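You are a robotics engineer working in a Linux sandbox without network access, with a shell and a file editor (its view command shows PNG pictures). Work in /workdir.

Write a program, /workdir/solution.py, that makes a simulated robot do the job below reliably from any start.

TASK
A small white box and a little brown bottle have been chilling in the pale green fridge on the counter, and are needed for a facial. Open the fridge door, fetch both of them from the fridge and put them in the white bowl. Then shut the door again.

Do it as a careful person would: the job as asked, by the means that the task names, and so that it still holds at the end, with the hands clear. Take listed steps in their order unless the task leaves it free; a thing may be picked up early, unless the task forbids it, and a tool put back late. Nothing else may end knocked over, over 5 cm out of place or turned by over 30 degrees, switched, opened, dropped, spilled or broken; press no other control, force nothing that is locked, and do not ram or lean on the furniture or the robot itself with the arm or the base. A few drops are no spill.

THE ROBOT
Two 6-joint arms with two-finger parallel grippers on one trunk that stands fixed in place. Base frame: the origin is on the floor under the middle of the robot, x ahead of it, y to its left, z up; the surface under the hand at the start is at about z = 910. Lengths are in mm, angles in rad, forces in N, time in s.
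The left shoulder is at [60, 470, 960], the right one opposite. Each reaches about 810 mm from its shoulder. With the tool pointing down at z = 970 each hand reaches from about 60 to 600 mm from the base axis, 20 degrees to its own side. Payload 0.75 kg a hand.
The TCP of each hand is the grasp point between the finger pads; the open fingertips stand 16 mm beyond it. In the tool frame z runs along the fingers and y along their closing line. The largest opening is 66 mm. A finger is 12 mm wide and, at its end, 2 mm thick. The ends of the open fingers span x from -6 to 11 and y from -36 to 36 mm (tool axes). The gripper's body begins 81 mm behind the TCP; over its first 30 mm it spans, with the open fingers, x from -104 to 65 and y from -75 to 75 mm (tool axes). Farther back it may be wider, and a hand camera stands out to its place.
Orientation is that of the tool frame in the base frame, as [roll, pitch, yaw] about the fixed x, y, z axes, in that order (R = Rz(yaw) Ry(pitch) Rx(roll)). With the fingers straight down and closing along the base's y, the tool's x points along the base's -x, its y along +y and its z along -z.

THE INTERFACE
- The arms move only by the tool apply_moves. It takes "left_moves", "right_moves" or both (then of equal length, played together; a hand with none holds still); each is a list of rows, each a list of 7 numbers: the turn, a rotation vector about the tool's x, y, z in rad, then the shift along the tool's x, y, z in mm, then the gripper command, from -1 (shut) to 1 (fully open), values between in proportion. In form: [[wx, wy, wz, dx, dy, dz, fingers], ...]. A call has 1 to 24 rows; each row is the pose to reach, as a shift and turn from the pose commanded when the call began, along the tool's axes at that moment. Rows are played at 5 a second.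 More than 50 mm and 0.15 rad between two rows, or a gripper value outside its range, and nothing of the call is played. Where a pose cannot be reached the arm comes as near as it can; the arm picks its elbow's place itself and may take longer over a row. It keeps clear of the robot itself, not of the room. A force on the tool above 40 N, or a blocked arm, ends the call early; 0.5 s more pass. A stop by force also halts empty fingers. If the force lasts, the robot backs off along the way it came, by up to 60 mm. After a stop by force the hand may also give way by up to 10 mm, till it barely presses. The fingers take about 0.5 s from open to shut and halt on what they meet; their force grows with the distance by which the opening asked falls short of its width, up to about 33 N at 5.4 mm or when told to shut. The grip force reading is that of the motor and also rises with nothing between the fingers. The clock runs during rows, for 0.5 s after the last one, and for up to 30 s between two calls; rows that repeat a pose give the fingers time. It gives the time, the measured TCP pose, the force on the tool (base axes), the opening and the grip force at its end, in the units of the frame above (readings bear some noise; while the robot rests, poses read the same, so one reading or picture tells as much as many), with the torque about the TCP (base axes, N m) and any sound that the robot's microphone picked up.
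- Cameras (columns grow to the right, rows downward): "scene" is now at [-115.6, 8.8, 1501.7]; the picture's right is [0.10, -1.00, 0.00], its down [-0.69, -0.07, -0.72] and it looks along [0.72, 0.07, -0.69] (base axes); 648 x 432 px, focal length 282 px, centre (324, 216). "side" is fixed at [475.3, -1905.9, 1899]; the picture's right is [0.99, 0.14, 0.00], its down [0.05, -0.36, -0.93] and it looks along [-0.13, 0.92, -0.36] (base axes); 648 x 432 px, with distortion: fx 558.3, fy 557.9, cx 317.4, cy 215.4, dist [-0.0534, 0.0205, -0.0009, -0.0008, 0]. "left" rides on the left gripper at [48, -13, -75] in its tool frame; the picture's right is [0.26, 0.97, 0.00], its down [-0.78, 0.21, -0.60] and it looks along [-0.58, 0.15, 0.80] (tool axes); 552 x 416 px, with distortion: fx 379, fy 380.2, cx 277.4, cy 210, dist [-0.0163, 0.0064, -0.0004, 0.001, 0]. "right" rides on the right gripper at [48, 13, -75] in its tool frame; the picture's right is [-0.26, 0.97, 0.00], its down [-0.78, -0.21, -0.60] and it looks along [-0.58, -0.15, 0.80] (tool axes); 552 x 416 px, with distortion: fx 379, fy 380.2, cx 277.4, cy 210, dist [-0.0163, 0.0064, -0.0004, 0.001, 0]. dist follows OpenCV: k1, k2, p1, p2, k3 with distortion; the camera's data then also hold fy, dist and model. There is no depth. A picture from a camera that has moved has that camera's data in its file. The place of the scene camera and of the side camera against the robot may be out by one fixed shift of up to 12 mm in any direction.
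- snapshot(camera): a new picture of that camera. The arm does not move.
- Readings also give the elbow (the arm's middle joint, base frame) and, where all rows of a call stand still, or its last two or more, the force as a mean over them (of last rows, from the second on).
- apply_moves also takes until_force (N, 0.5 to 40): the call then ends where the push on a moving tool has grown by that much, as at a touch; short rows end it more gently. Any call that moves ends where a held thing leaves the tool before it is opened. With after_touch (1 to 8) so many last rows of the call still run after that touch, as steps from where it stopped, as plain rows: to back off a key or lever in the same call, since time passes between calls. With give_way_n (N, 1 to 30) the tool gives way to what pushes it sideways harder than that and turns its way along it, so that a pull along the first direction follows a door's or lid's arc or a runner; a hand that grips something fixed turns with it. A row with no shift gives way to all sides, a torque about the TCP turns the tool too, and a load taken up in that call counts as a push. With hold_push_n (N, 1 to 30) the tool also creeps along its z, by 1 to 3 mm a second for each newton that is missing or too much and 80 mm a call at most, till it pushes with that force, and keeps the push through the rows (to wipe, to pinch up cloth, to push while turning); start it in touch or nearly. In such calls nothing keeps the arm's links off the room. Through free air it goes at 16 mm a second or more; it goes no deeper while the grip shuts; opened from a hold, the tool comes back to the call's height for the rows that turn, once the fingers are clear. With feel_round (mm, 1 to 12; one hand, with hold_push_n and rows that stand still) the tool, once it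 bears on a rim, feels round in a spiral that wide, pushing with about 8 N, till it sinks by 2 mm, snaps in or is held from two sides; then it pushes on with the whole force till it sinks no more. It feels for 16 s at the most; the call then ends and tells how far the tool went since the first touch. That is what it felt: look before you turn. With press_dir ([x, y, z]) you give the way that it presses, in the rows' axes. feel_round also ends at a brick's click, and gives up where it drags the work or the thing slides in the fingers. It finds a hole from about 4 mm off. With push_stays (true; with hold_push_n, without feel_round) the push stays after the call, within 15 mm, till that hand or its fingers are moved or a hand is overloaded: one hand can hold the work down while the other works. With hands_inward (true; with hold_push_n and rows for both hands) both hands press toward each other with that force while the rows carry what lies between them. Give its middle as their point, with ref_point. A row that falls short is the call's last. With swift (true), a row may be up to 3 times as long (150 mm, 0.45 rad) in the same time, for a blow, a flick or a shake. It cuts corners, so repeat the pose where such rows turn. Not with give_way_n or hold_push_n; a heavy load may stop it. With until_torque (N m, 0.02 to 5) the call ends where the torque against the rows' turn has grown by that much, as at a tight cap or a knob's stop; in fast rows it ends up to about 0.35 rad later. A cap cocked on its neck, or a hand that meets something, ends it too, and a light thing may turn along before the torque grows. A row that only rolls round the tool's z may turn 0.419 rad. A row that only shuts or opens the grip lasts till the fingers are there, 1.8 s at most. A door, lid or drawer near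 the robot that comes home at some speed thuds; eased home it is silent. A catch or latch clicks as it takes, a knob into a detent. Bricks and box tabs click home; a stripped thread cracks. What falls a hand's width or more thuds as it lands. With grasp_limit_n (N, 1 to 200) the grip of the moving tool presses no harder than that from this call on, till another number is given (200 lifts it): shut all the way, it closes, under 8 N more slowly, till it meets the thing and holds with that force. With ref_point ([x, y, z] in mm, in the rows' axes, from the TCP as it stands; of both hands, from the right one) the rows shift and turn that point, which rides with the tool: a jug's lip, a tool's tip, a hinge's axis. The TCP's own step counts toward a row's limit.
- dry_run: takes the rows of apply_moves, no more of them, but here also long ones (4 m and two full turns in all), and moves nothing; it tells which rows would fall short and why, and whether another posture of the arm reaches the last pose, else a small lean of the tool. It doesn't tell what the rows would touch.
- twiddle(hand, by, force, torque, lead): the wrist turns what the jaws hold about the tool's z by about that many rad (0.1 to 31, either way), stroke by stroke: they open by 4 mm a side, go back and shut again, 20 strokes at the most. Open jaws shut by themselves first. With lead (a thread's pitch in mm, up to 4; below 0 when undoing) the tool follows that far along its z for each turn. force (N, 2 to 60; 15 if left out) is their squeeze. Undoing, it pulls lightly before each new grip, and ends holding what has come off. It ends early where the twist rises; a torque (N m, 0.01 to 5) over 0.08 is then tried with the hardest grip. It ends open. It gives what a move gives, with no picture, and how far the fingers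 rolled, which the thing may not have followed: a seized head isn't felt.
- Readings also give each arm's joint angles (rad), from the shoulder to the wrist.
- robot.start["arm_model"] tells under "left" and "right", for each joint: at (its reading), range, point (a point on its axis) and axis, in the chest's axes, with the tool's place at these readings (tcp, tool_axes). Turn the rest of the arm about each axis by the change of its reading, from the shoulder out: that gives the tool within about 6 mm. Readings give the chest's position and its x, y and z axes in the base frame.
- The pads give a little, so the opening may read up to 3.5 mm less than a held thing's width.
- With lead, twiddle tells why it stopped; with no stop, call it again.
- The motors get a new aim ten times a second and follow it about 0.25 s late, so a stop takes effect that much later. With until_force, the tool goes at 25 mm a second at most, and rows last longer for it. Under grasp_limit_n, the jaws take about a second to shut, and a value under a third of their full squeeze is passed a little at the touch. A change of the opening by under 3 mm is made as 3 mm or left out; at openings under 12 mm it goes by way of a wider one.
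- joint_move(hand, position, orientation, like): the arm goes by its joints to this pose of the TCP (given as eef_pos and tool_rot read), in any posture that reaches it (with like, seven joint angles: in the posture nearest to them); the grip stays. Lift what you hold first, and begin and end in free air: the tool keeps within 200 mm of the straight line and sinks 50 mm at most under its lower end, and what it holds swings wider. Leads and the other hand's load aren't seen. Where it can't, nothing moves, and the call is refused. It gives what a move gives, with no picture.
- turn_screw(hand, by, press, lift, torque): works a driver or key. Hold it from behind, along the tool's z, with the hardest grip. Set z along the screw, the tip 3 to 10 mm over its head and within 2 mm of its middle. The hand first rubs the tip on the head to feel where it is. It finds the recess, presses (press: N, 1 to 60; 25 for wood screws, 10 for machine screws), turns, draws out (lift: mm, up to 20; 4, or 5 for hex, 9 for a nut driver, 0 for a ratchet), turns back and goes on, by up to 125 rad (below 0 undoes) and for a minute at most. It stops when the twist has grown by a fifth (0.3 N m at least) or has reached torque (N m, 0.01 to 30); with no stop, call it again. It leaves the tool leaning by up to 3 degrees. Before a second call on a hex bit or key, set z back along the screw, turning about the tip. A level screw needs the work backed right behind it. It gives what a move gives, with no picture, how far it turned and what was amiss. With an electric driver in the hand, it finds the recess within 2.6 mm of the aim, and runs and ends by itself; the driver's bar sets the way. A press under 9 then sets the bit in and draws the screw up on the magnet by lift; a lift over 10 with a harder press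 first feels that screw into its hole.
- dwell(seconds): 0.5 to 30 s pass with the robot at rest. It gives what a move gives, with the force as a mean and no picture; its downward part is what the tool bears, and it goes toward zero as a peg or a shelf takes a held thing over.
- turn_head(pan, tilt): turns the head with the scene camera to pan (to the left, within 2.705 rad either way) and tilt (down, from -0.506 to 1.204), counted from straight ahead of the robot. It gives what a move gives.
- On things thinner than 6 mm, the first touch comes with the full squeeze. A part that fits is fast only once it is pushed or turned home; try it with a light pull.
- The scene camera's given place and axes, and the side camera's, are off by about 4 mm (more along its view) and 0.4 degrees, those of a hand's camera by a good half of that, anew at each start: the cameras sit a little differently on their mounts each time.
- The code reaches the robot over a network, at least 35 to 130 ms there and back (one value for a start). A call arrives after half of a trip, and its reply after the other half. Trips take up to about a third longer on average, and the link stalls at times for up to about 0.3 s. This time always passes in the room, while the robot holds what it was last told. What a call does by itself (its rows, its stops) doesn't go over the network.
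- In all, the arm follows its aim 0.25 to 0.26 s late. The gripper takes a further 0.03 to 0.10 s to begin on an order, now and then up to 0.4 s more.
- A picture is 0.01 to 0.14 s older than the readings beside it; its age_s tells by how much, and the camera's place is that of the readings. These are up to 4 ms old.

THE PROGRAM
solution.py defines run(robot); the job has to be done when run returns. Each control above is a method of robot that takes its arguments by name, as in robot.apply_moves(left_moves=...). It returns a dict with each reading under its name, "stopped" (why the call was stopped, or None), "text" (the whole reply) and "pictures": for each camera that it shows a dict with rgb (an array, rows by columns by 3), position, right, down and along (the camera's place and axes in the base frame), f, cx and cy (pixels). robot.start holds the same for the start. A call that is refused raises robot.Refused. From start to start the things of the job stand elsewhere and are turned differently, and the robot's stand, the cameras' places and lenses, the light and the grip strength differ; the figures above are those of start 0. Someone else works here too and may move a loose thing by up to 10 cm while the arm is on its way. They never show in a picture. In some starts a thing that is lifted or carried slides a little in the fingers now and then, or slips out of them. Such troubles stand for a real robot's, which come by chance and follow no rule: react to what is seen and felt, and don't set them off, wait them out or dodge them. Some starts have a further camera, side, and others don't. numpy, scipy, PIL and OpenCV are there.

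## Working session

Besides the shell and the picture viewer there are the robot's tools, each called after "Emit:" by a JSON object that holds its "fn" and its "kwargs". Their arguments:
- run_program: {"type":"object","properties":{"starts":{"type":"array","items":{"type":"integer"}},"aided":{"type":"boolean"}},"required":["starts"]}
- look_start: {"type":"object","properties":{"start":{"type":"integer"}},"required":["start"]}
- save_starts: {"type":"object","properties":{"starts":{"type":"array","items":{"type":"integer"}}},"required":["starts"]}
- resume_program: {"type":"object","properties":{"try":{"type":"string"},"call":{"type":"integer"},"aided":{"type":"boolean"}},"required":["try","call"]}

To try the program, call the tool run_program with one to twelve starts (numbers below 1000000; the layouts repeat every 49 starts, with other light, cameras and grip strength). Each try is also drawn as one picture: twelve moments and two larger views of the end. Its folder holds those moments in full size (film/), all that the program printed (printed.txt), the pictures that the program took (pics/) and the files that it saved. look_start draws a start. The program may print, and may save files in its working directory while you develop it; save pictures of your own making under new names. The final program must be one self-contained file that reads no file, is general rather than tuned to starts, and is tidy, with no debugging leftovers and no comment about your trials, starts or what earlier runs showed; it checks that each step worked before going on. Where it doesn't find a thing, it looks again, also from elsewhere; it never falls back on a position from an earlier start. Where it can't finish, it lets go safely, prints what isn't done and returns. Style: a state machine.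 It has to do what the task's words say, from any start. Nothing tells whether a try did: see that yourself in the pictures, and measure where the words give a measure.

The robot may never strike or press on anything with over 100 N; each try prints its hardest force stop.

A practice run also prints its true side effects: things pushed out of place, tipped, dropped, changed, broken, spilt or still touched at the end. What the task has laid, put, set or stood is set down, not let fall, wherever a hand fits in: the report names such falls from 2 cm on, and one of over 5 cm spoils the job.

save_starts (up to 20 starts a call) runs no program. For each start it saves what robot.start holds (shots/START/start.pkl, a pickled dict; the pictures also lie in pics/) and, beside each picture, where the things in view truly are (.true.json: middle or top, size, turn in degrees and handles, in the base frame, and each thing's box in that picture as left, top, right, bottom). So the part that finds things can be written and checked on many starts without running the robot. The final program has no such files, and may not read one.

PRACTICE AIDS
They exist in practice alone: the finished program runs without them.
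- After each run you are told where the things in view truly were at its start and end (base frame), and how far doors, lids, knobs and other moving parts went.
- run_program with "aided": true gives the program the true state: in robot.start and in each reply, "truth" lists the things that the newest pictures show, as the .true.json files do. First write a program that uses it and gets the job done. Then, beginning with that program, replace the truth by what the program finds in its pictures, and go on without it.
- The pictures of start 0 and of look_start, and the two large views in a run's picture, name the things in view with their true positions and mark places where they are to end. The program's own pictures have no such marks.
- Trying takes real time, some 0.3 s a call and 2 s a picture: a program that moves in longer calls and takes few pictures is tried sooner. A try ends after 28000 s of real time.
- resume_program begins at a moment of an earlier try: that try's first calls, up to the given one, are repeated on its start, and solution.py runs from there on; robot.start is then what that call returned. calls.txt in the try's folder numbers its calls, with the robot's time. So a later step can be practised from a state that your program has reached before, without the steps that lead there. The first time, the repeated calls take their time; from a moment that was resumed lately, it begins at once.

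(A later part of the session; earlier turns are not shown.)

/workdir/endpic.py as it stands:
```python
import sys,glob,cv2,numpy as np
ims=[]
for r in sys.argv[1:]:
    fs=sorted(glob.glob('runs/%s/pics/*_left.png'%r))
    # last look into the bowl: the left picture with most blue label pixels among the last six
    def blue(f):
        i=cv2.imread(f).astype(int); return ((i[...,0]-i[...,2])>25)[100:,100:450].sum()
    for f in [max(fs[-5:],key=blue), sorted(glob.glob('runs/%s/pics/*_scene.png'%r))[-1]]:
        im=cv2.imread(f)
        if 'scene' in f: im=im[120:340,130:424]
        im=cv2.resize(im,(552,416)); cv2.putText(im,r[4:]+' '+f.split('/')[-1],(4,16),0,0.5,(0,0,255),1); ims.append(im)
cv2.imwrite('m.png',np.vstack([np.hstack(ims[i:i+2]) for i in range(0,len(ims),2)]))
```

View /workdir/m.png

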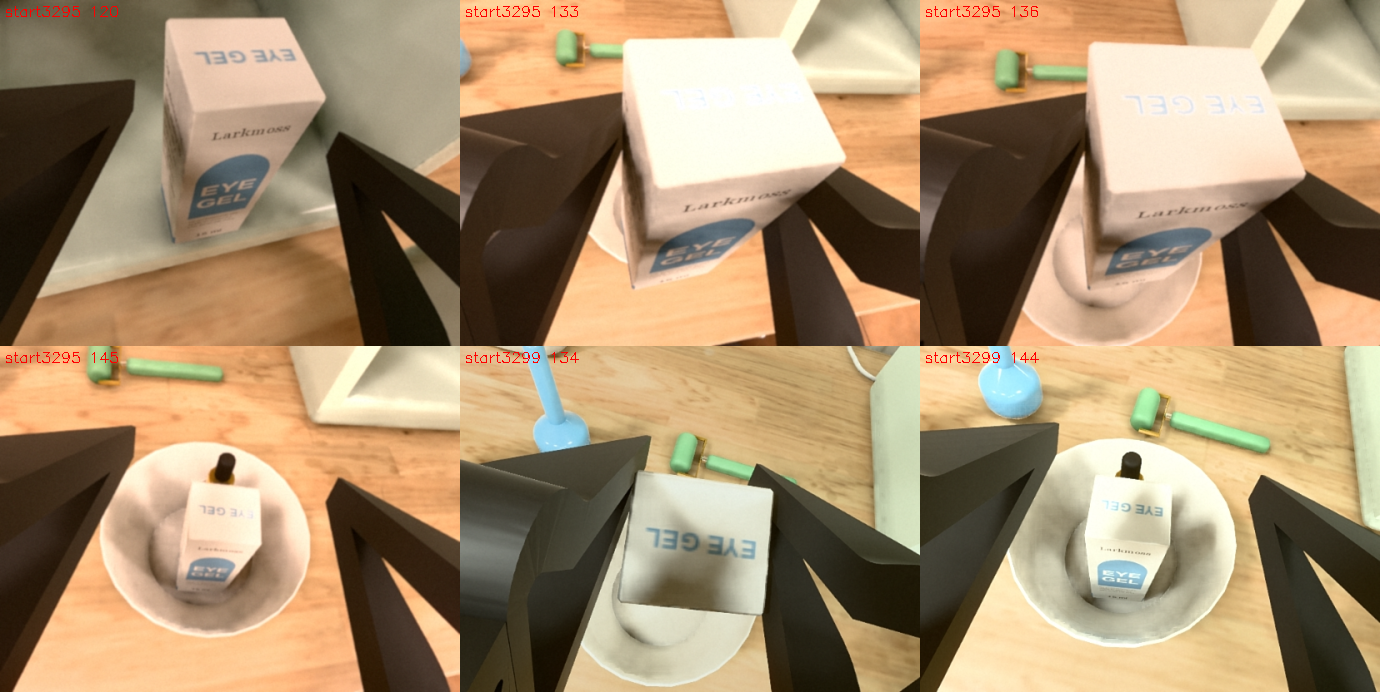

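Emit:
{"fn": "run_program", "kwargs": {"starts": [3307,3308,3309,3310,3311,3312,3313,3314,3315,3316,3317,3318]}}

```text
start 3307: the program ran to its end; ended at 167 s after 143 calls; force stops 0; side effects: none; picture: runs/084_start3307/film.png
truly, at the start (base frame, mm): skincare fridge door middle [463.0, -49.0, 1070.0], turned to 0.0 degrees (shut 0.0, open 115.0); manicure soak bowl middle [318.0, 172.0, 938.0], turned -64.0 degrees; coconut oil bottle middle [430.0, 510.0, 979.0], turned -90.0 degrees; cooling globe middle [400.0, 410.0, 972.0], turned 90.0 degrees; almond oil bottle middle [430.0, 610.0, 979.0], turned -90.0 degrees; cooling globe middle [520.0, 410.0, 972.0], turned 90.0 degrees; teal wax pot middle [400.0, 730.0, 954.0], turned 90.0 degrees; jade roller stone middle [550.0, 295.0, 921.0], turned to 1.6 degrees (shut 0.0, open 360.0); skincare fridge middle [620.0, -50.0, 1065.0], turned -90.0 degrees; massage oil warmer power switch middle [626.0, 555.0, 945.0], turned to -10.0 degrees (shut -10.0, open 10.0); jade roller middle [550.0, 233.0, 918.0], turned -180.0 degrees; massage oil warmer middle [680.0, 550.0, 965.0], turned -90.0 degrees
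truly, at the end (base frame, mm): skincare fridge door middle [463.0, -51.0, 1070.0], turned to 0.0 degrees (shut 0.0, open 115.0); lavender oil bottle middle [345.0, 161.0, 960.0], turned 86.0 degrees; manicure soak bowl middle [318.0, 172.0, 938.0], turned -64.0 degrees; eye gel box middle [306.0, 178.0, 966.0], turned 79.0 degrees; coconut oil bottle middle [430.0, 510.0, 979.0], turned -90.0 degrees; cooling globe middle [400.0, 410.0, 972.0], turned 90.0 degrees; almond oil bottle middle [430.0, 610.0, 979.0], turned -90.0 degrees; cooling globe middle [520.0, 410.0, 972.0], turned 90.0 degrees; teal wax pot middle [400.0, 730.0, 954.0], turned 90.0 degrees; jade roller stone middle [550.0, 295.0, 921.0], turned to 1.6 degrees (shut 0.0, open 360.0)
truly, parts that move: skincare fridge door turns from 0 (shut) to 115 (open) degrees: 0 at the start, 0 to 96.7 on the way, 0 at the end; jade roller stone turns from 0 (shut) to 360 (open) degrees: 1.6 at the start, 1.6 to 1.6 on the way, 1.6 at the end; massage oil warmer power switch turns from -10 (shut) to 10 (open) degrees: -10 at the start, -10 to -10 on the way, -10 at the end
Both are in the bowl and the door is shut.

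start 3308: the program ran to its end; ended at 216 s after 167 calls; force stops 0; side effects: none; picture: runs/084_start3308/film.png
truly, at the start (base frame, mm): skincare fridge door middle [513.0, 1.0, 1070.0], turned to 0.0 degrees (shut 0.0, open 115.0); manicure soak bowl middle [438.0, 317.0, 938.0], turned -150.0 degrees; cooling globe middle [450.0, 460.0, 972.0], turned 90.0 degrees; jade roller middle [600.0, 283.0, 918.0], turned 180.0 degrees
truly, at the end (base frame, mm): skincare fridge door middle [512.0, 3.0, 1070.0], turned to 0.0 degrees (shut 0.0, open 115.0); lavender oil bottle middle [457.0, 315.0, 961.0], turned 107.0 degrees; manicure soak bowl middle [438.0, 317.0, 938.0], turned -150.0 degrees; eye gel box middle [416.0, 313.0, 966.0], turned 90.0 degrees; cooling globe middle [450.0, 460.0, 972.0], turned 90.0 degrees; coconut oil bottle middle [480.0, 560.0, 979.0], turned -90.0 degrees; almond oil bottle middle [480.0, 660.0, 979.0], turned -90.0 degrees; cooling globe middle [570.0, 460.0, 972.0], turned 90.0 degrees; jade roller stone middle [600.0, 345.0, 921.0], turned to 1.6 degrees (shut 0.0, open 360.0)
truly, parts that move: skincare fridge door turns from 0 (shut) to 115 (open) degrees: 0 at the start, 0 to 95.9 on the way, 0 at the end; jade roller stone turns from 0 (shut) to 360 (open) degrees: 1.6 at the start, 1.6 to 1.6 on the way, 1.6 at the end; massage oil warmer power switch turns from -10 (shut) to 10 (open) degrees: -10 at the start, -10 to -10 on the way, -10 at the end; skincare fridge power switch turns from -10 (shut) to 10 (open) degrees: -10 at the start, -10 to -10 on the way, -10 at the end
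Both are in the bowl and the door is shut.

start 3309: the program ran to its end; ended at 219 s after 183 calls; force stops 0; side effects: none; picture: runs/084_start3309/film.png
truly, at the start (base frame, mm): skincare fridge door middle [563.0, 51.0, 1070.0], turned to 0.0 degrees (shut 0.0, open 115.0); manicure soak bowl middle [487.0, 214.0, 938.0], turned 103.0 degrees; cooling globe middle [500.0, 510.0, 972.0], turned 90.0 degrees
truly, at the end (base frame, mm): skincare fridge door middle [562.0, 52.0, 1070.0], turned to 0.0 degrees (shut 0.0, open 115.0); manicure soak bowl middle [476.0, 252.0, 938.0], turned 106.0 degrees; eye gel box middle [457.0, 252.0, 966.0], turned 91.0 degrees; cooling globe middle [500.0, 510.0, 972.0], turned 90.0 degrees; coconut oil bottle middle [530.0, 610.0, 979.0], turned -90.0 degrees; almond oil bottle middle [530.0, 710.0, 979.0], turned -90.0 degrees; cooling globe middle [620.0, 510.0, 972.0], turned 90.0 degrees
truly, parts that move: skincare fridge door turns from 0 (shut) to 115 (open) degrees: 0 at the start, 0 to 96.2 on the way, 0 at the end; jade roller stone turns from 0 (shut) to 360 (open) degrees: 1.6 at the start, 1.6 to 1.6 on the way, 1.6 at the end; skincare fridge power switch turns from -10 (shut) to 10 (open) degrees: -10 at the start, -10 to -10 on the way, -10 at the end
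Both are in the bowl and the door is shut.

start 3310: the program ran to its end; ended at 187 s after 150 calls; force stops 0; side effects: none; picture: runs/084_start3310/film.png
truly, at the start (base frame, mm): skincare fridge door middle [463.0, -49.0, 1070.0], turned to 0.0 degrees (shut 0.0, open 115.0); manicure soak bowl middle [376.0, 226.0, 938.0], turned 61.0 degrees; cooling globe middle [400.0, 410.0, 972.0], turned 90.0 degrees; jade roller middle [550.0, 233.0, 918.0], turned -180.0 degrees; skincare fridge middle [620.0, -50.0, 1065.0], turned -90.0 degrees; jade roller stone middle [550.0, 295.0, 921.0], turned to 1.6 degrees (shut 0.0, open 360.0)
truly, at the end (base frame, mm): skincare fridge door middle [457.0, -46.0, 1070.0], turned to 0.0 degrees (shut 0.0, open 115.0); lavender oil bottle middle [392.0, 231.0, 960.0], turned 93.0 degrees; manicure soak bowl middle [376.0, 226.0, 938.0], turned 61.0 degrees; eye gel box middle [354.0, 229.0, 966.0], turned 78.0 degrees; coconut oil bottle middle [430.0, 510.0, 979.0], turned -90.0 degrees; cooling globe middle [400.0, 410.0, 972.0], turned 90.0 degrees; almond oil bottle middle [430.0, 610.0, 979.0], turned -90.0 degrees; cooling globe middle [520.0, 410.0, 972.0], turned 90.0 degrees; teal wax pot middle [400.0, 730.0, 954.0], turned 90.0 degrees; jade roller stone middle [550.0, 295.0, 921.0], turned to 1.6 degrees (shut 0.0, open 360.0)
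truly, parts that move: skincare fridge door turns from 0 (shut) to 115 (open) degrees: 0 at the start, 0 to 99.3 on the way, 0 at the end; jade roller stone turns from 0 (shut) to 360 (open) degrees: 1.6 at the start, 1.6 to 1.6 on the way, 1.6 at the end; massage oil warmer power switch turns from -10 (shut) to 10 (open) degrees: -10 at the start, -10 to -10 on the way, -10 at the end; skincare fridge power switch turns from -10 (shut) to 10 (open) degrees: -10 at the start, -10 to -10 on the way, -10 at the end
Both are in the bowl and the door is shut.

start 3311: the program ran to its end; ended at 172 s after 143 calls; force stops 1, the hardest at 40 N; side effects: none; picture: runs/084_start3311/film.png
truly, at the start (base frame, mm): skincare fridge door middle [463.0, -49.0, 1070.0], turned to 0.0 degrees (shut 0.0, open 115.0); manicure soak bowl middle [296.0, 196.0, 938.0], turned 24.0 degrees; skincare fridge middle [620.0, -50.0, 1065.0], turned -90.0 degrees; cooling globe middle [400.0, 410.0, 972.0], turned 90.0 degrees; jade roller middle [550.0, 233.0, 918.0], turned 180.0 degrees; jade roller stone middle [550.0, 295.0, 921.0], turned to 1.6 degrees (shut 0.0, open 360.0)
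truly, at the end (base frame, mm): skincare fridge door middle [462.0, -48.0, 1070.0], turned to 0.0 degrees (shut 0.0, open 115.0); lavender oil bottle middle [316.0, 188.0, 960.0], turned 80.0 degrees; manicure soak bowl middle [296.0, 196.0, 938.0], turned 24.0 degrees; eye gel box middle [275.0, 207.0, 966.0], turned 67.0 degrees; coconut oil bottle middle [430.0, 510.0, 979.0], turned -90.0 degrees; cooling globe middle [400.0, 410.0, 972.0], turned 90.0 degrees; almond oil bottle middle [430.0, 610.0, 979.0], turned -90.0 degrees; cooling globe middle [520.0, 410.0, 972.0], turned 90.0 degrees; teal wax pot middle [400.0, 730.0, 954.0], turned 90.0 degrees; jade roller stone middle [550.0, 295.0, 921.0], turned to 1.6 degrees (shut 0.0, open 360.0)
truly, parts that move: skincare fridge door turns from 0 (shut) to 115 (open) degrees: 0 at the start, 0 to 97.2 on the way, 0 at the end; jade roller stone turns from 0 (shut) to 360 (open) degrees: 1.6 at the start, 1.6 to 1.6 on the way, 1.6 at the end; massage oil warmer power switch turns from -10 (shut) to 10 (open) degrees: -10 at the start, -10 to -10 on the way, -10 at the end
Both are in the bowl and the door is shut.

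start 3312: the program ran to its end; ended at 186 s after 150 calls; force stops 1, the hardest at 40 N; side effects: none; picture: runs/084_start3312/film.png
truly, at the start (base frame, mm): skincare fridge door middle [513.0, -99.0, 1070.0], turned to 0.0 degrees (shut 0.0, open 115.0); manicure soak bowl middle [405.0, 193.0, 938.0], turned -114.0 degrees; coconut oil bottle middle [480.0, 460.0, 979.0], turned -90.0 degrees; almond oil bottle middle [480.0, 560.0, 979.0], turned -90.0 degrees; cooling globe middle [450.0, 360.0, 972.0], turned 90.0 degrees; teal wax pot middle [450.0, 680.0, 954.0], turned 90.0 degrees; skincare fridge power switch middle [580.0, -239.0, 960.0], turned to -10.0 degrees (shut -10.0, open 10.0); cooling globe middle [570.0, 360.0, 972.0], turned 90.0 degrees; skincare fridge middle [670.0, -100.0, 1065.0], turned -90.0 degrees; massage oil warmer power switch middle [676.0, 505.0, 945.0], turned to -10.0 degrees (shut -10.0, open 10.0); jade roller stone middle [600.0, 245.0, 921.0], turned to 1.6 degrees (shut 0.0, open 360.0)
truly, at the end (base frame, mm): skincare fridge door middle [506.0, -81.0, 1070.0], turned to 0.0 degrees (shut 0.0, open 115.0); lavender oil bottle middle [427.0, 189.0, 961.0], turned 93.0 degrees; manicure soak bowl middle [405.0, 193.0, 938.0], turned -114.0 degrees; eye gel box middle [389.0, 186.0, 966.0], turned 113.0 degrees; coconut oil bottle middle [480.0, 460.0, 979.0], turned -90.0 degrees; cooling globe middle [450.0, 360.0, 972.0], turned 90.0 degrees; almond oil bottle middle [480.0, 560.0, 979.0], turned -90.0 degrees; teal wax pot middle [450.0, 680.0, 954.0], turned 90.0 degrees; cooling globe middle [570.0, 360.0, 972.0], turned 90.0 degrees; skincare fridge power switch middle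 [563.0, -225.0, 960.0], turned to -10.0 degrees (shut -10.0, open 10.0)
truly, parts that move: skincare fridge door turns from 0 (shut) to 115 (open) degrees: 0 at the start, 0 to 99.9 on the way, 0 at the end; skincare fridge power switch turns from -10 (shut) to 10 (open) degrees: -10 at the start, -10 to -10 on the way, -10 at the end; massage oil warmer power switch turns from -10 (shut) to 10 (open) degrees: -10 at the start, -10 to -10 on the way, -10 at the end; jade roller stone turns from 0 (shut) to 360 (open) degrees: 1.6 at the start, 1.6 to 1.6 on the way, 1.6 at the end
Both are in the bowl and the door is shut.

start 3313: the program ran to its end; ended at 178 s after 148 calls; force stops 0; side effects: none; picture: runs/084_start3313/film.png
truly, at the start (base frame, mm): skincare fridge door middle [463.0, -49.0, 1070.0], turned to 0.0 degrees (shut 0.0, open 115.0); manicure soak bowl middle [323.0, 245.0, 938.0], turned 78.0 degrees; coconut oil bottle middle [430.0, 510.0, 979.0], turned -90.0 degrees; cooling globe middle [400.0, 410.0, 972.0], turned 90.0 degrees; almond oil bottle middle [430.0, 610.0, 979.0], turned -90.0 degrees; cooling globe middle [520.0, 410.0, 972.0], turned 90.0 degrees; teal wax pot middle [400.0, 730.0, 954.0], turned 90.0 degrees; jade roller stone middle [550.0, 295.0, 921.0], turned to 1.6 degrees (shut 0.0, open 360.0); massage oil warmer power switch middle [626.0, 555.0, 945.0], turned to -10.0 degrees (shut -10.0, open 10.0); skincare fridge middle [620.0, -50.0, 1065.0], turned -90.0 degrees; jade roller middle [550.0, 233.0, 918.0], turned 180.0 degrees; massage oil warmer middle [680.0, 550.0, 965.0], turned -90.0 degrees
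truly, at the end (base frame, mm): skincare fridge door middle [462.0, -48.0, 1070.0], turned to 0.0 degrees (shut 0.0, open 115.0); lavender oil bottle middle [346.0, 237.0, 960.0], turned 89.0 degrees; manicure soak bowl middle [323.0, 245.0, 938.0], turned 78.0 degrees; eye gel box middle [300.0, 249.0, 966.0], turned 77.0 degrees; coconut oil bottle middle [430.0, 510.0, 979.0], turned -90.0 degrees; cooling globe middle [400.0, 410.0, 972.0], turned 90.0 degrees; almond oil bottle middle [430.0, 610.0, 979.0], turned -90.0 degrees; cooling globe middle [520.0, 410.0, 972.0], turned 90.0 degrees; teal wax pot middle [400.0, 730.0, 954.0], turned 90.0 degrees; jade roller stone middle [550.0, 295.0, 921.0], turned to 1.6 degrees (shut 0.0, open 360.0); skincare fridge power switch middle [529.0, -188.0, 960.0], turned to -10.0 degrees (shut -10.0, open 10.0)
truly, parts that move: skincare fridge door turns from 0 (shut) to 115 (open) degrees: 0 at the start, 0 to 95.2 on the way, 0 at the end; jade roller stone turns from 0 (shut) to 360 (open) degrees: 1.6 at the start, 1.6 to 1.6 on the way, 1.6 at the end; massage oil warmer power switch turns from -10 (shut) to 10 (open) degrees: -10 at the start, -10 to -10 on the way, -10 at the end; skincare fridge power switch turns from -10 (shut) to 10 (open) degrees: -10 at the start, -10 to -10 on the way, -10 at the end
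Both are in the bowl and the door is shut.

start 3314: the program ran to its end; ended at 212 s after 166 calls; force stops 0; side effects: none; picture: runs/084_start3314/film.png
truly, at the start (base frame, mm): skincare fridge door middle [513.0, 1.0, 1070.0], turned to 0.0 degrees (shut 0.0, open 115.0); manicure soak bowl middle [405.0, 261.0, 938.0], turned 83.0 degrees
truly, at the end (base frame, mm): skincare fridge door middle [512.0, 2.0, 1070.0], turned to 0.0 degrees (shut 0.0, open 115.0); lavender oil bottle middle [427.0, 255.0, 960.0], turned 99.0 degrees; manicure soak bowl middle [405.0, 261.0, 938.0], turned 83.0 degrees; eye gel box middle [389.0, 264.0, 966.0], turned 85.0 degrees; cooling globe middle [450.0, 460.0, 972.0], turned 90.0 degrees; coconut oil bottle middle [480.0, 560.0, 979.0], turned -90.0 degrees; almond oil bottle middle [480.0, 660.0, 979.0], turned -90.0 degrees; cooling globe middle [570.0, 460.0, 972.0], turned 90.0 degrees; jade roller stone middle [600.0, 345.0, 921.0], turned to 1.6 degrees (shut 0.0, open 360.0)
truly, parts that move: skincare fridge door turns from 0 (shut) to 115 (open) degrees: 0 at the start, 0 to 92.9 on the way, 0 at the end; jade roller stone turns from 0 (shut) to 360 (open) degrees: 1.6 at the start, 1.6 to 1.6 on the way, 1.6 at the end; skincare fridge power switch turns from -10 (shut) to 10 (open) degrees: -10 at the start, -10 to -10 on the way, -10 at the end; massage oil warmer power switch turns from -10 (shut) to 10 (open) degrees: -10 at the start, -10 to -10 on the way, -10 at the end
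Both are in the bowl and the door is shut.

start 3315: the program ran to its end; ended at 186 s after 150 calls; force stops 0; side effects: none; picture: runs/084_start3315/film.png
truly, at the start (base frame, mm): skincare fridge door middle [463.0, -49.0, 1070.0], turned to 0.0 degrees (shut 0.0, open 115.0); manicure soak bowl middle [382.0, 193.0, 938.0], turned -5.0 degrees; coconut oil bottle middle [430.0, 510.0, 979.0], turned -90.0 degrees; cooling globe middle [400.0, 410.0, 972.0], turned 90.0 degrees; almond oil bottle middle [430.0, 610.0, 979.0], turned -90.0 degrees; cooling globe middle [520.0, 410.0, 972.0], turned 90.0 degrees; teal wax pot middle [400.0, 730.0, 954.0], turned 90.0 degrees; jade roller stone middle [550.0, 295.0, 921.0], turned to 1.6 degrees (shut 0.0, open 360.0); massage oil warmer power switch middle [626.0, 555.0, 945.0], turned to -10.0 degrees (shut -10.0, open 10.0); jade roller middle [550.0, 233.0, 918.0], turned 180.0 degrees; massage oil warmer middle [680.0, 550.0, 965.0], turned -90.0 degrees
truly, at the end (base frame, mm): skincare fridge door middle [461.0, -50.0, 1070.0], turned to 0.0 degrees (shut 0.0, open 115.0); lavender oil bottle middle [400.0, 184.0, 960.0], turned 90.0 degrees; manicure soak bowl middle [382.0, 193.0, 938.0], turned -5.0 degrees; eye gel box middle [363.0, 196.0, 966.0], turned 83.0 degrees; coconut oil bottle middle [430.0, 510.0, 979.0], turned -90.0 degrees; cooling globe middle [400.0, 410.0, 972.0], turned 90.0 degrees; almond oil bottle middle [430.0, 610.0, 979.0], turned -90.0 degrees; cooling globe middle [520.0, 410.0, 972.0], turned 90.0 degrees; teal wax pot middle [400.0, 730.0, 954.0], turned 90.0 degrees; jade roller stone middle [550.0, 295.0, 921.0], turned to 1.6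 degrees (shut 0.0, open 360.0); skincare fridge power switch middle [529.0, -189.0, 960.0], turned to -10.0 degrees (shut -10.0, open 10.0)
truly, parts that move: skincare fridge door turns from 0 (shut) to 115 (open) degrees: 0 at the start, 0 to 98.3 on the way, 0 at the end; jade roller stone turns from 0 (shut) to 360 (open) degrees: 1.6 at the start, 1.6 to 1.6 on the way, 1.6 at the end; massage oil warmer power switch turns from -10 (shut) to 10 (open) degrees: -10 at the start, -10 to -10 on the way, -10 at the end; skincare fridge power switch turns from -10 (shut) to 10 (open) degrees: -10 at the start, -10 to -10 on the way, -10 at the end
Both are in the bowl and the door is shut.

start 3316: the program ran to its end; ended at 200 s after 166 calls; force stops 0; side effects: none; picture: runs/084_start3316/film.png
truly, at the start (base frame, mm): skincare fridge door middle [513.0, 1.0, 1070.0], turned to 0.0 degrees (shut 0.0, open 115.0); manicure soak bowl middle [375.0, 282.0, 938.0], turned 41.0 degrees; cooling globe middle [450.0, 460.0, 972.0], turned 90.0 degrees; jade roller middle [600.0, 283.0, 918.0], turned 180.0 degrees; jade roller stone middle [600.0, 345.0, 921.0], turned to 1.6 degrees (shut 0.0, open 360.0); skincare fridge middle [670.0, 0.0, 1065.0], turned -90.0 degrees
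truly, at the end (base frame, mm): skincare fridge door middle [511.0, 2.0, 1070.0], turned to 0.0 degrees (shut 0.0, open 115.0); lavender oil bottle middle [395.0, 278.0, 960.0], turned 100.0 degrees; manicure soak bowl middle [375.0, 282.0, 938.0], turned 41.0 degrees; eye gel box middle [355.0, 285.0, 966.0], turned 92.0 degrees; cooling globe middle [450.0, 460.0, 972.0], turned 90.0 degrees; coconut oil bottle middle [480.0, 560.0, 979.0], turned -90.0 degrees; almond oil bottle middle [480.0, 660.0, 979.0], turned -90.0 degrees; cooling globe middle [570.0, 460.0, 972.0], turned 90.0 degrees; jade roller stone middle [600.0, 345.0, 921.0], turned to 1.6 degrees (shut 0.0, open 360.0)
truly, parts that move: skincare fridge door turns from 0 (shut) to 115 (open) degrees: 0 at the start, 0 to 99.3 on the way, 0 at the end; jade roller stone turns from 0 (shut) to 360 (open) degrees: 1.6 at the start, 1.6 to 1.6 on the way, 1.6 at the end; massage oil warmer power switch turns from -10 (shut) to 10 (open) degrees: -10 at the start, -10 to -10 on the way, -10 at the end
Both are in the bowl and the door is shut.

start 3317: the program ran to its end; ended at 173 s after 146 calls; force stops 0; side effects: none; picture: runs/084_start3317/film.png
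truly, at the start (base frame, mm): skincare fridge door middle [463.0, -49.0, 1070.0], turned to 0.0 degrees (shut 0.0, open 115.0); manicure soak bowl middle [346.0, 208.0, 938.0], turned 163.0 degrees; eye gel box middle [500.0, -70.0, 1010.0], turned 90.0 degrees; coconut oil bottle middle [430.0, 510.0, 979.0], turned -90.0 degrees; cooling globe middle [400.0, 410.0, 972.0], turned 90.0 degrees; almond oil bottle middle [430.0, 610.0, 979.0], turned -90.0 degrees; cooling globe middle [520.0, 410.0, 972.0], turned 90.0 degrees; skincare fridge power switch middle [530.0, -189.0, 960.0], turned to -10.0 degrees (shut -10.0, open 10.0); teal wax pot middle [400.0, 730.0, 954.0], turned 90.0 degrees; skincare fridge middle [620.0, -50.0, 1065.0], turned -90.0 degrees; jade roller stone middle [550.0, 295.0, 921.0], turned to 1.6 degrees (shut 0.0, open 360.0); massage oil warmer power switch middle [626.0, 555.0, 945.0], turned to -10.0 degrees (shut -10.0, open 10.0); jade roller middle [550.0, 233.0, 918.0], turned 180.0 degrees; massage oil warmer middle [680.0, 550.0, 965.0], turned -90.0 degrees
truly, at the end (base frame, mm): skincare fridge door middle [455.0, -45.0, 1070.0], turned to 0.0 degrees (shut 0.0, open 115.0); lavender oil bottle middle [368.0, 197.0, 961.0], turned 89.0 degrees; manicure soak bowl middle [346.0, 208.0, 938.0], turned 163.0 degrees; eye gel box middle [327.0, 209.0, 966.0], turned 79.0 degrees; coconut oil bottle middle [430.0, 510.0, 979.0], turned -90.0 degrees; cooling globe middle [400.0, 410.0, 972.0], turned 90.0 degrees; almond oil bottle middle [430.0, 610.0, 979.0], turned -90.0 degrees; cooling globe middle [520.0, 410.0, 972.0], turned 90.0 degrees; teal wax pot middle [400.0, 730.0, 954.0], turned 90.0 degrees; skincare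 fridge power switch middle [516.0, -188.0, 960.0], turned to -10.0 degrees (shut -10.0, open 10.0); jade roller stone middle [550.0, 295.0, 921.0], turned to 1.6 degrees (shut 0.0, open 360.0)
truly, parts that move: skincare fridge door turns from 0 (shut) to 115 (open) degrees: 0 at the start, 0 to 97.4 on the way, 0 at the end; skincare fridge power switch turns from -10 (shut) to 10 (open) degrees: -10 at the start, -10 to -10 on the way, -10 at the end; jade roller stone turns from 0 (shut) to 360 (open) degrees: 1.6 at the start, 1.6 to 1.6 on the way, 1.6 at the end; massage oil warmer power switch turns from -10 (shut) to 10 (open) degrees: -10 at the start, -10 to -10 on the way, -10 at the end
Both are in the bowl and the door is shut.

start 3318: the program ran to its end; ended at 187 s after 148 calls; force stops 0; side effects: none; picture: runs/084_start3318/film.png
truly, at the start (base frame, mm): skincare fridge door middle [463.0, -49.0, 1070.0], turned to 0.0 degrees (shut 0.0, open 115.0); manicure soak bowl middle [361.0, 287.0, 938.0], turned -175.0 degrees; cooling globe middle [400.0, 410.0, 972.0], turned 90.0 degrees; skincare fridge middle [620.0, -50.0, 1065.0], turned -90.0 degrees; jade roller middle [550.0, 233.0, 918.0], turned -180.0 degrees; jade roller stone middle [550.0, 295.0, 921.0], turned to 1.6 degrees (shut 0.0, open 360.0)
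truly, at the end (base frame, mm): skincare fridge door middle [461.0, -48.0, 1070.0], turned to 0.0 degrees (shut 0.0, open 115.0); lavender oil bottle middle [384.0, 283.0, 961.0], turned 100.0 degrees; manicure soak bowl middle [361.0, 287.0, 938.0], turned -175.0 degrees; eye gel box middle [341.0, 282.0, 966.0], turned 88.0 degrees; coconut oil bottle middle [430.0, 510.0, 979.0], turned -90.0 degrees; cooling globe middle [400.0, 410.0, 972.0], turned 90.0 degrees; almond oil bottle middle [430.0, 610.0, 979.0], turned -90.0 degrees; cooling globe middle [520.0, 410.0, 972.0], turned 90.0 degrees; teal wax pot middle [400.0, 730.0, 954.0], turned 90.0 degrees; jade roller stone middle [550.0, 295.0, 921.0], turned to 1.6 degrees (shut 0.0, open 360.0); skincare fridge power switch middle [528.0, -188.0, 960.0], turned to -10.0 degrees (shut -10.0, open 10.0)
truly, parts that move: skincare fridge door turns from 0 (shut) to 115 (open) degrees: 0 at the start, 0 to 97.5 on the way, 0 at the end; jade roller stone turns from 0 (shut) to 360 (open) degrees: 1.6 at the start, 1.6 to 1.6 on the way, 1.6 at the end; massage oil warmer power switch turns from -10 (shut) to 10 (open) degrees: -10 at the start, -10 to -10 on the way, -10 at the end; skincare fridge power switch turns from -10 (shut) to 10 (open) degrees: -10 at the start, -10 to -10 on the way, -10 at the end
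Both are in the bowl and the door is shut.
```

```bash
cd /workdir && cmp solution.py final_082.py && echo same && python3 endpic.py 084_start3309 && ls
```

```text
same
adv.sh
adv2.py
bowlpics.pkl
bowlrims.pkl
bowls.pkl
boxin.pkl
cam.py
cands.pkl
dev.py
doorpics.pkl
doorres.npy
e1.py
e2.py
e3.py
e4.py
ed.py
endpic.py
fallen.pkl
final_037.py
final_053.py
final_056.py
final_060.py
final_070.py
final_077.py
final_082.py
held.pkl
heldfits.pkl
inbowl.pkl
kin.py
lg.py
lib0.py
lib1.py
lyingpics.pkl
m.png
m1.png
m2.png
mk.sh
mkfinal.py
mont.py
mp.py
pics
pk.py
rep.py
rimfits.pkl
runs
sh.py
shots
solution.py
src
src_014
src_015
src_019
src_023
src_026
src_030
src_031
src_032
src_034
src_037
src_044
src_047
src_052
src_055
src_060
src_062
src_066
src_068
src_070
src_075
src_076
src_077
start0
summ.py
t1.py
t10.py
t11.py
t12.py
t13.py
t14.py
t15.py
t16.py
t17.py
t18.py
t19.py
t2.py
t20.py
t21.py
t22.py
t23.py
t24.py
t25.py
t26.py
t27.py
t28.py
t29.py
t3.py
t30.py
t31.py
t32.py
t33.py
t34.py
t35.py
t36.py
t37.py
t38.py
t39.py
t4.py
t40.py
t41.py
t42.py
t43.py
t44.py
t45.py
t46.py
t47.py
t48.py
t49.py
t5.py
t50.py
t51.py
t52.py
t53.py
t54.py
t55.py
t56.py
t57.py
t58.py
t59.py
t6.py
t60.py
t61.py
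t62.py
t63.py
t64.py
t65.py
t66.py
t67.py
t68.py
t69.py
t7.py
t70.py
t71.py
t72.py
t73.py
t74.py
t75.py
t76.py
t77.py
t78.py
t79.py
t8.py
t80.py
t81.py
t82.py
t83.py
t9.py
tv.py
vis.py
x1.py
x10.py
x11.py
x2.py
x3.py
x4.py
x5.py
x6.py
x7.py
x8.py
x9.py
```

View /workdir/m.png

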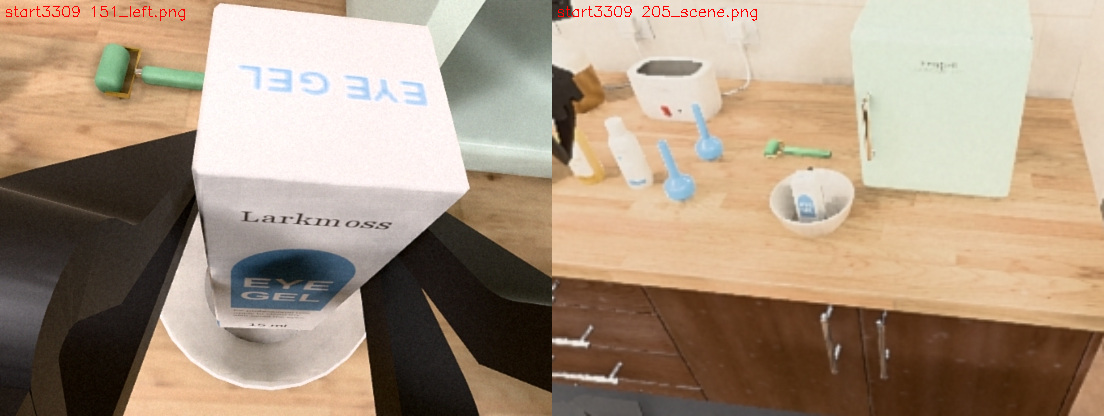

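```bash
cd /workdir && ls runs/084_start3309 runs/084_start3309/film && ls runs/084_start3309/pics | grep png | tail -30 && tail -30 runs/084_start3309/printed.txt
```

```text
runs/084_start3309:
calls.txt
film
film.png
pics
printed.txt
solution.py

runs/084_start3309/film:
00_0s.png
01_19s.png
02_39s.png
03_52s.png
04_70s.png
05_89s.png
06_111s.png
07_127s.png
08_151s.png
09_164s.png
10_197s.png
11_219s.png
063_scene.png
066_right.png
070_right.png
072_right.png
086_scene.png
091_left.png
094_left.png
096_left.png
107_scene.png
108_left.png
110_scene.png
111_left.png
119_scene.png
120_left.png
124_scene.png
128_left.png
131_left.png
134_left.png
147_scene.png
148_left.png
150_scene.png
151_left.png
159_scene.png
160_left.png
164_scene.png
175_scene.png
178_left.png
182_left.png
187_left.png
205_scene.png
Both are in the bowl and the door is shut.
```

```bash
cd /workdir && python3 - <<'E'
from PIL import Image
d='runs/084_start3309/pics/'
ims=[]
for n in ['159_scene','205_scene']:
    im=Image.open(d+n+'.png').convert('RGB'); print(im.size); ims.append(im)
l=Image.open(d+'160_left.png').convert('RGB')
W=Image.new('RGB',(648*2+552,432))
W.paste(ims[0],(0,0));W.paste(ims[1],(648,0));W.paste(l,(1296,0))
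W.save('m.png')
E
```

```text
(648, 432)
(648, 432)
```

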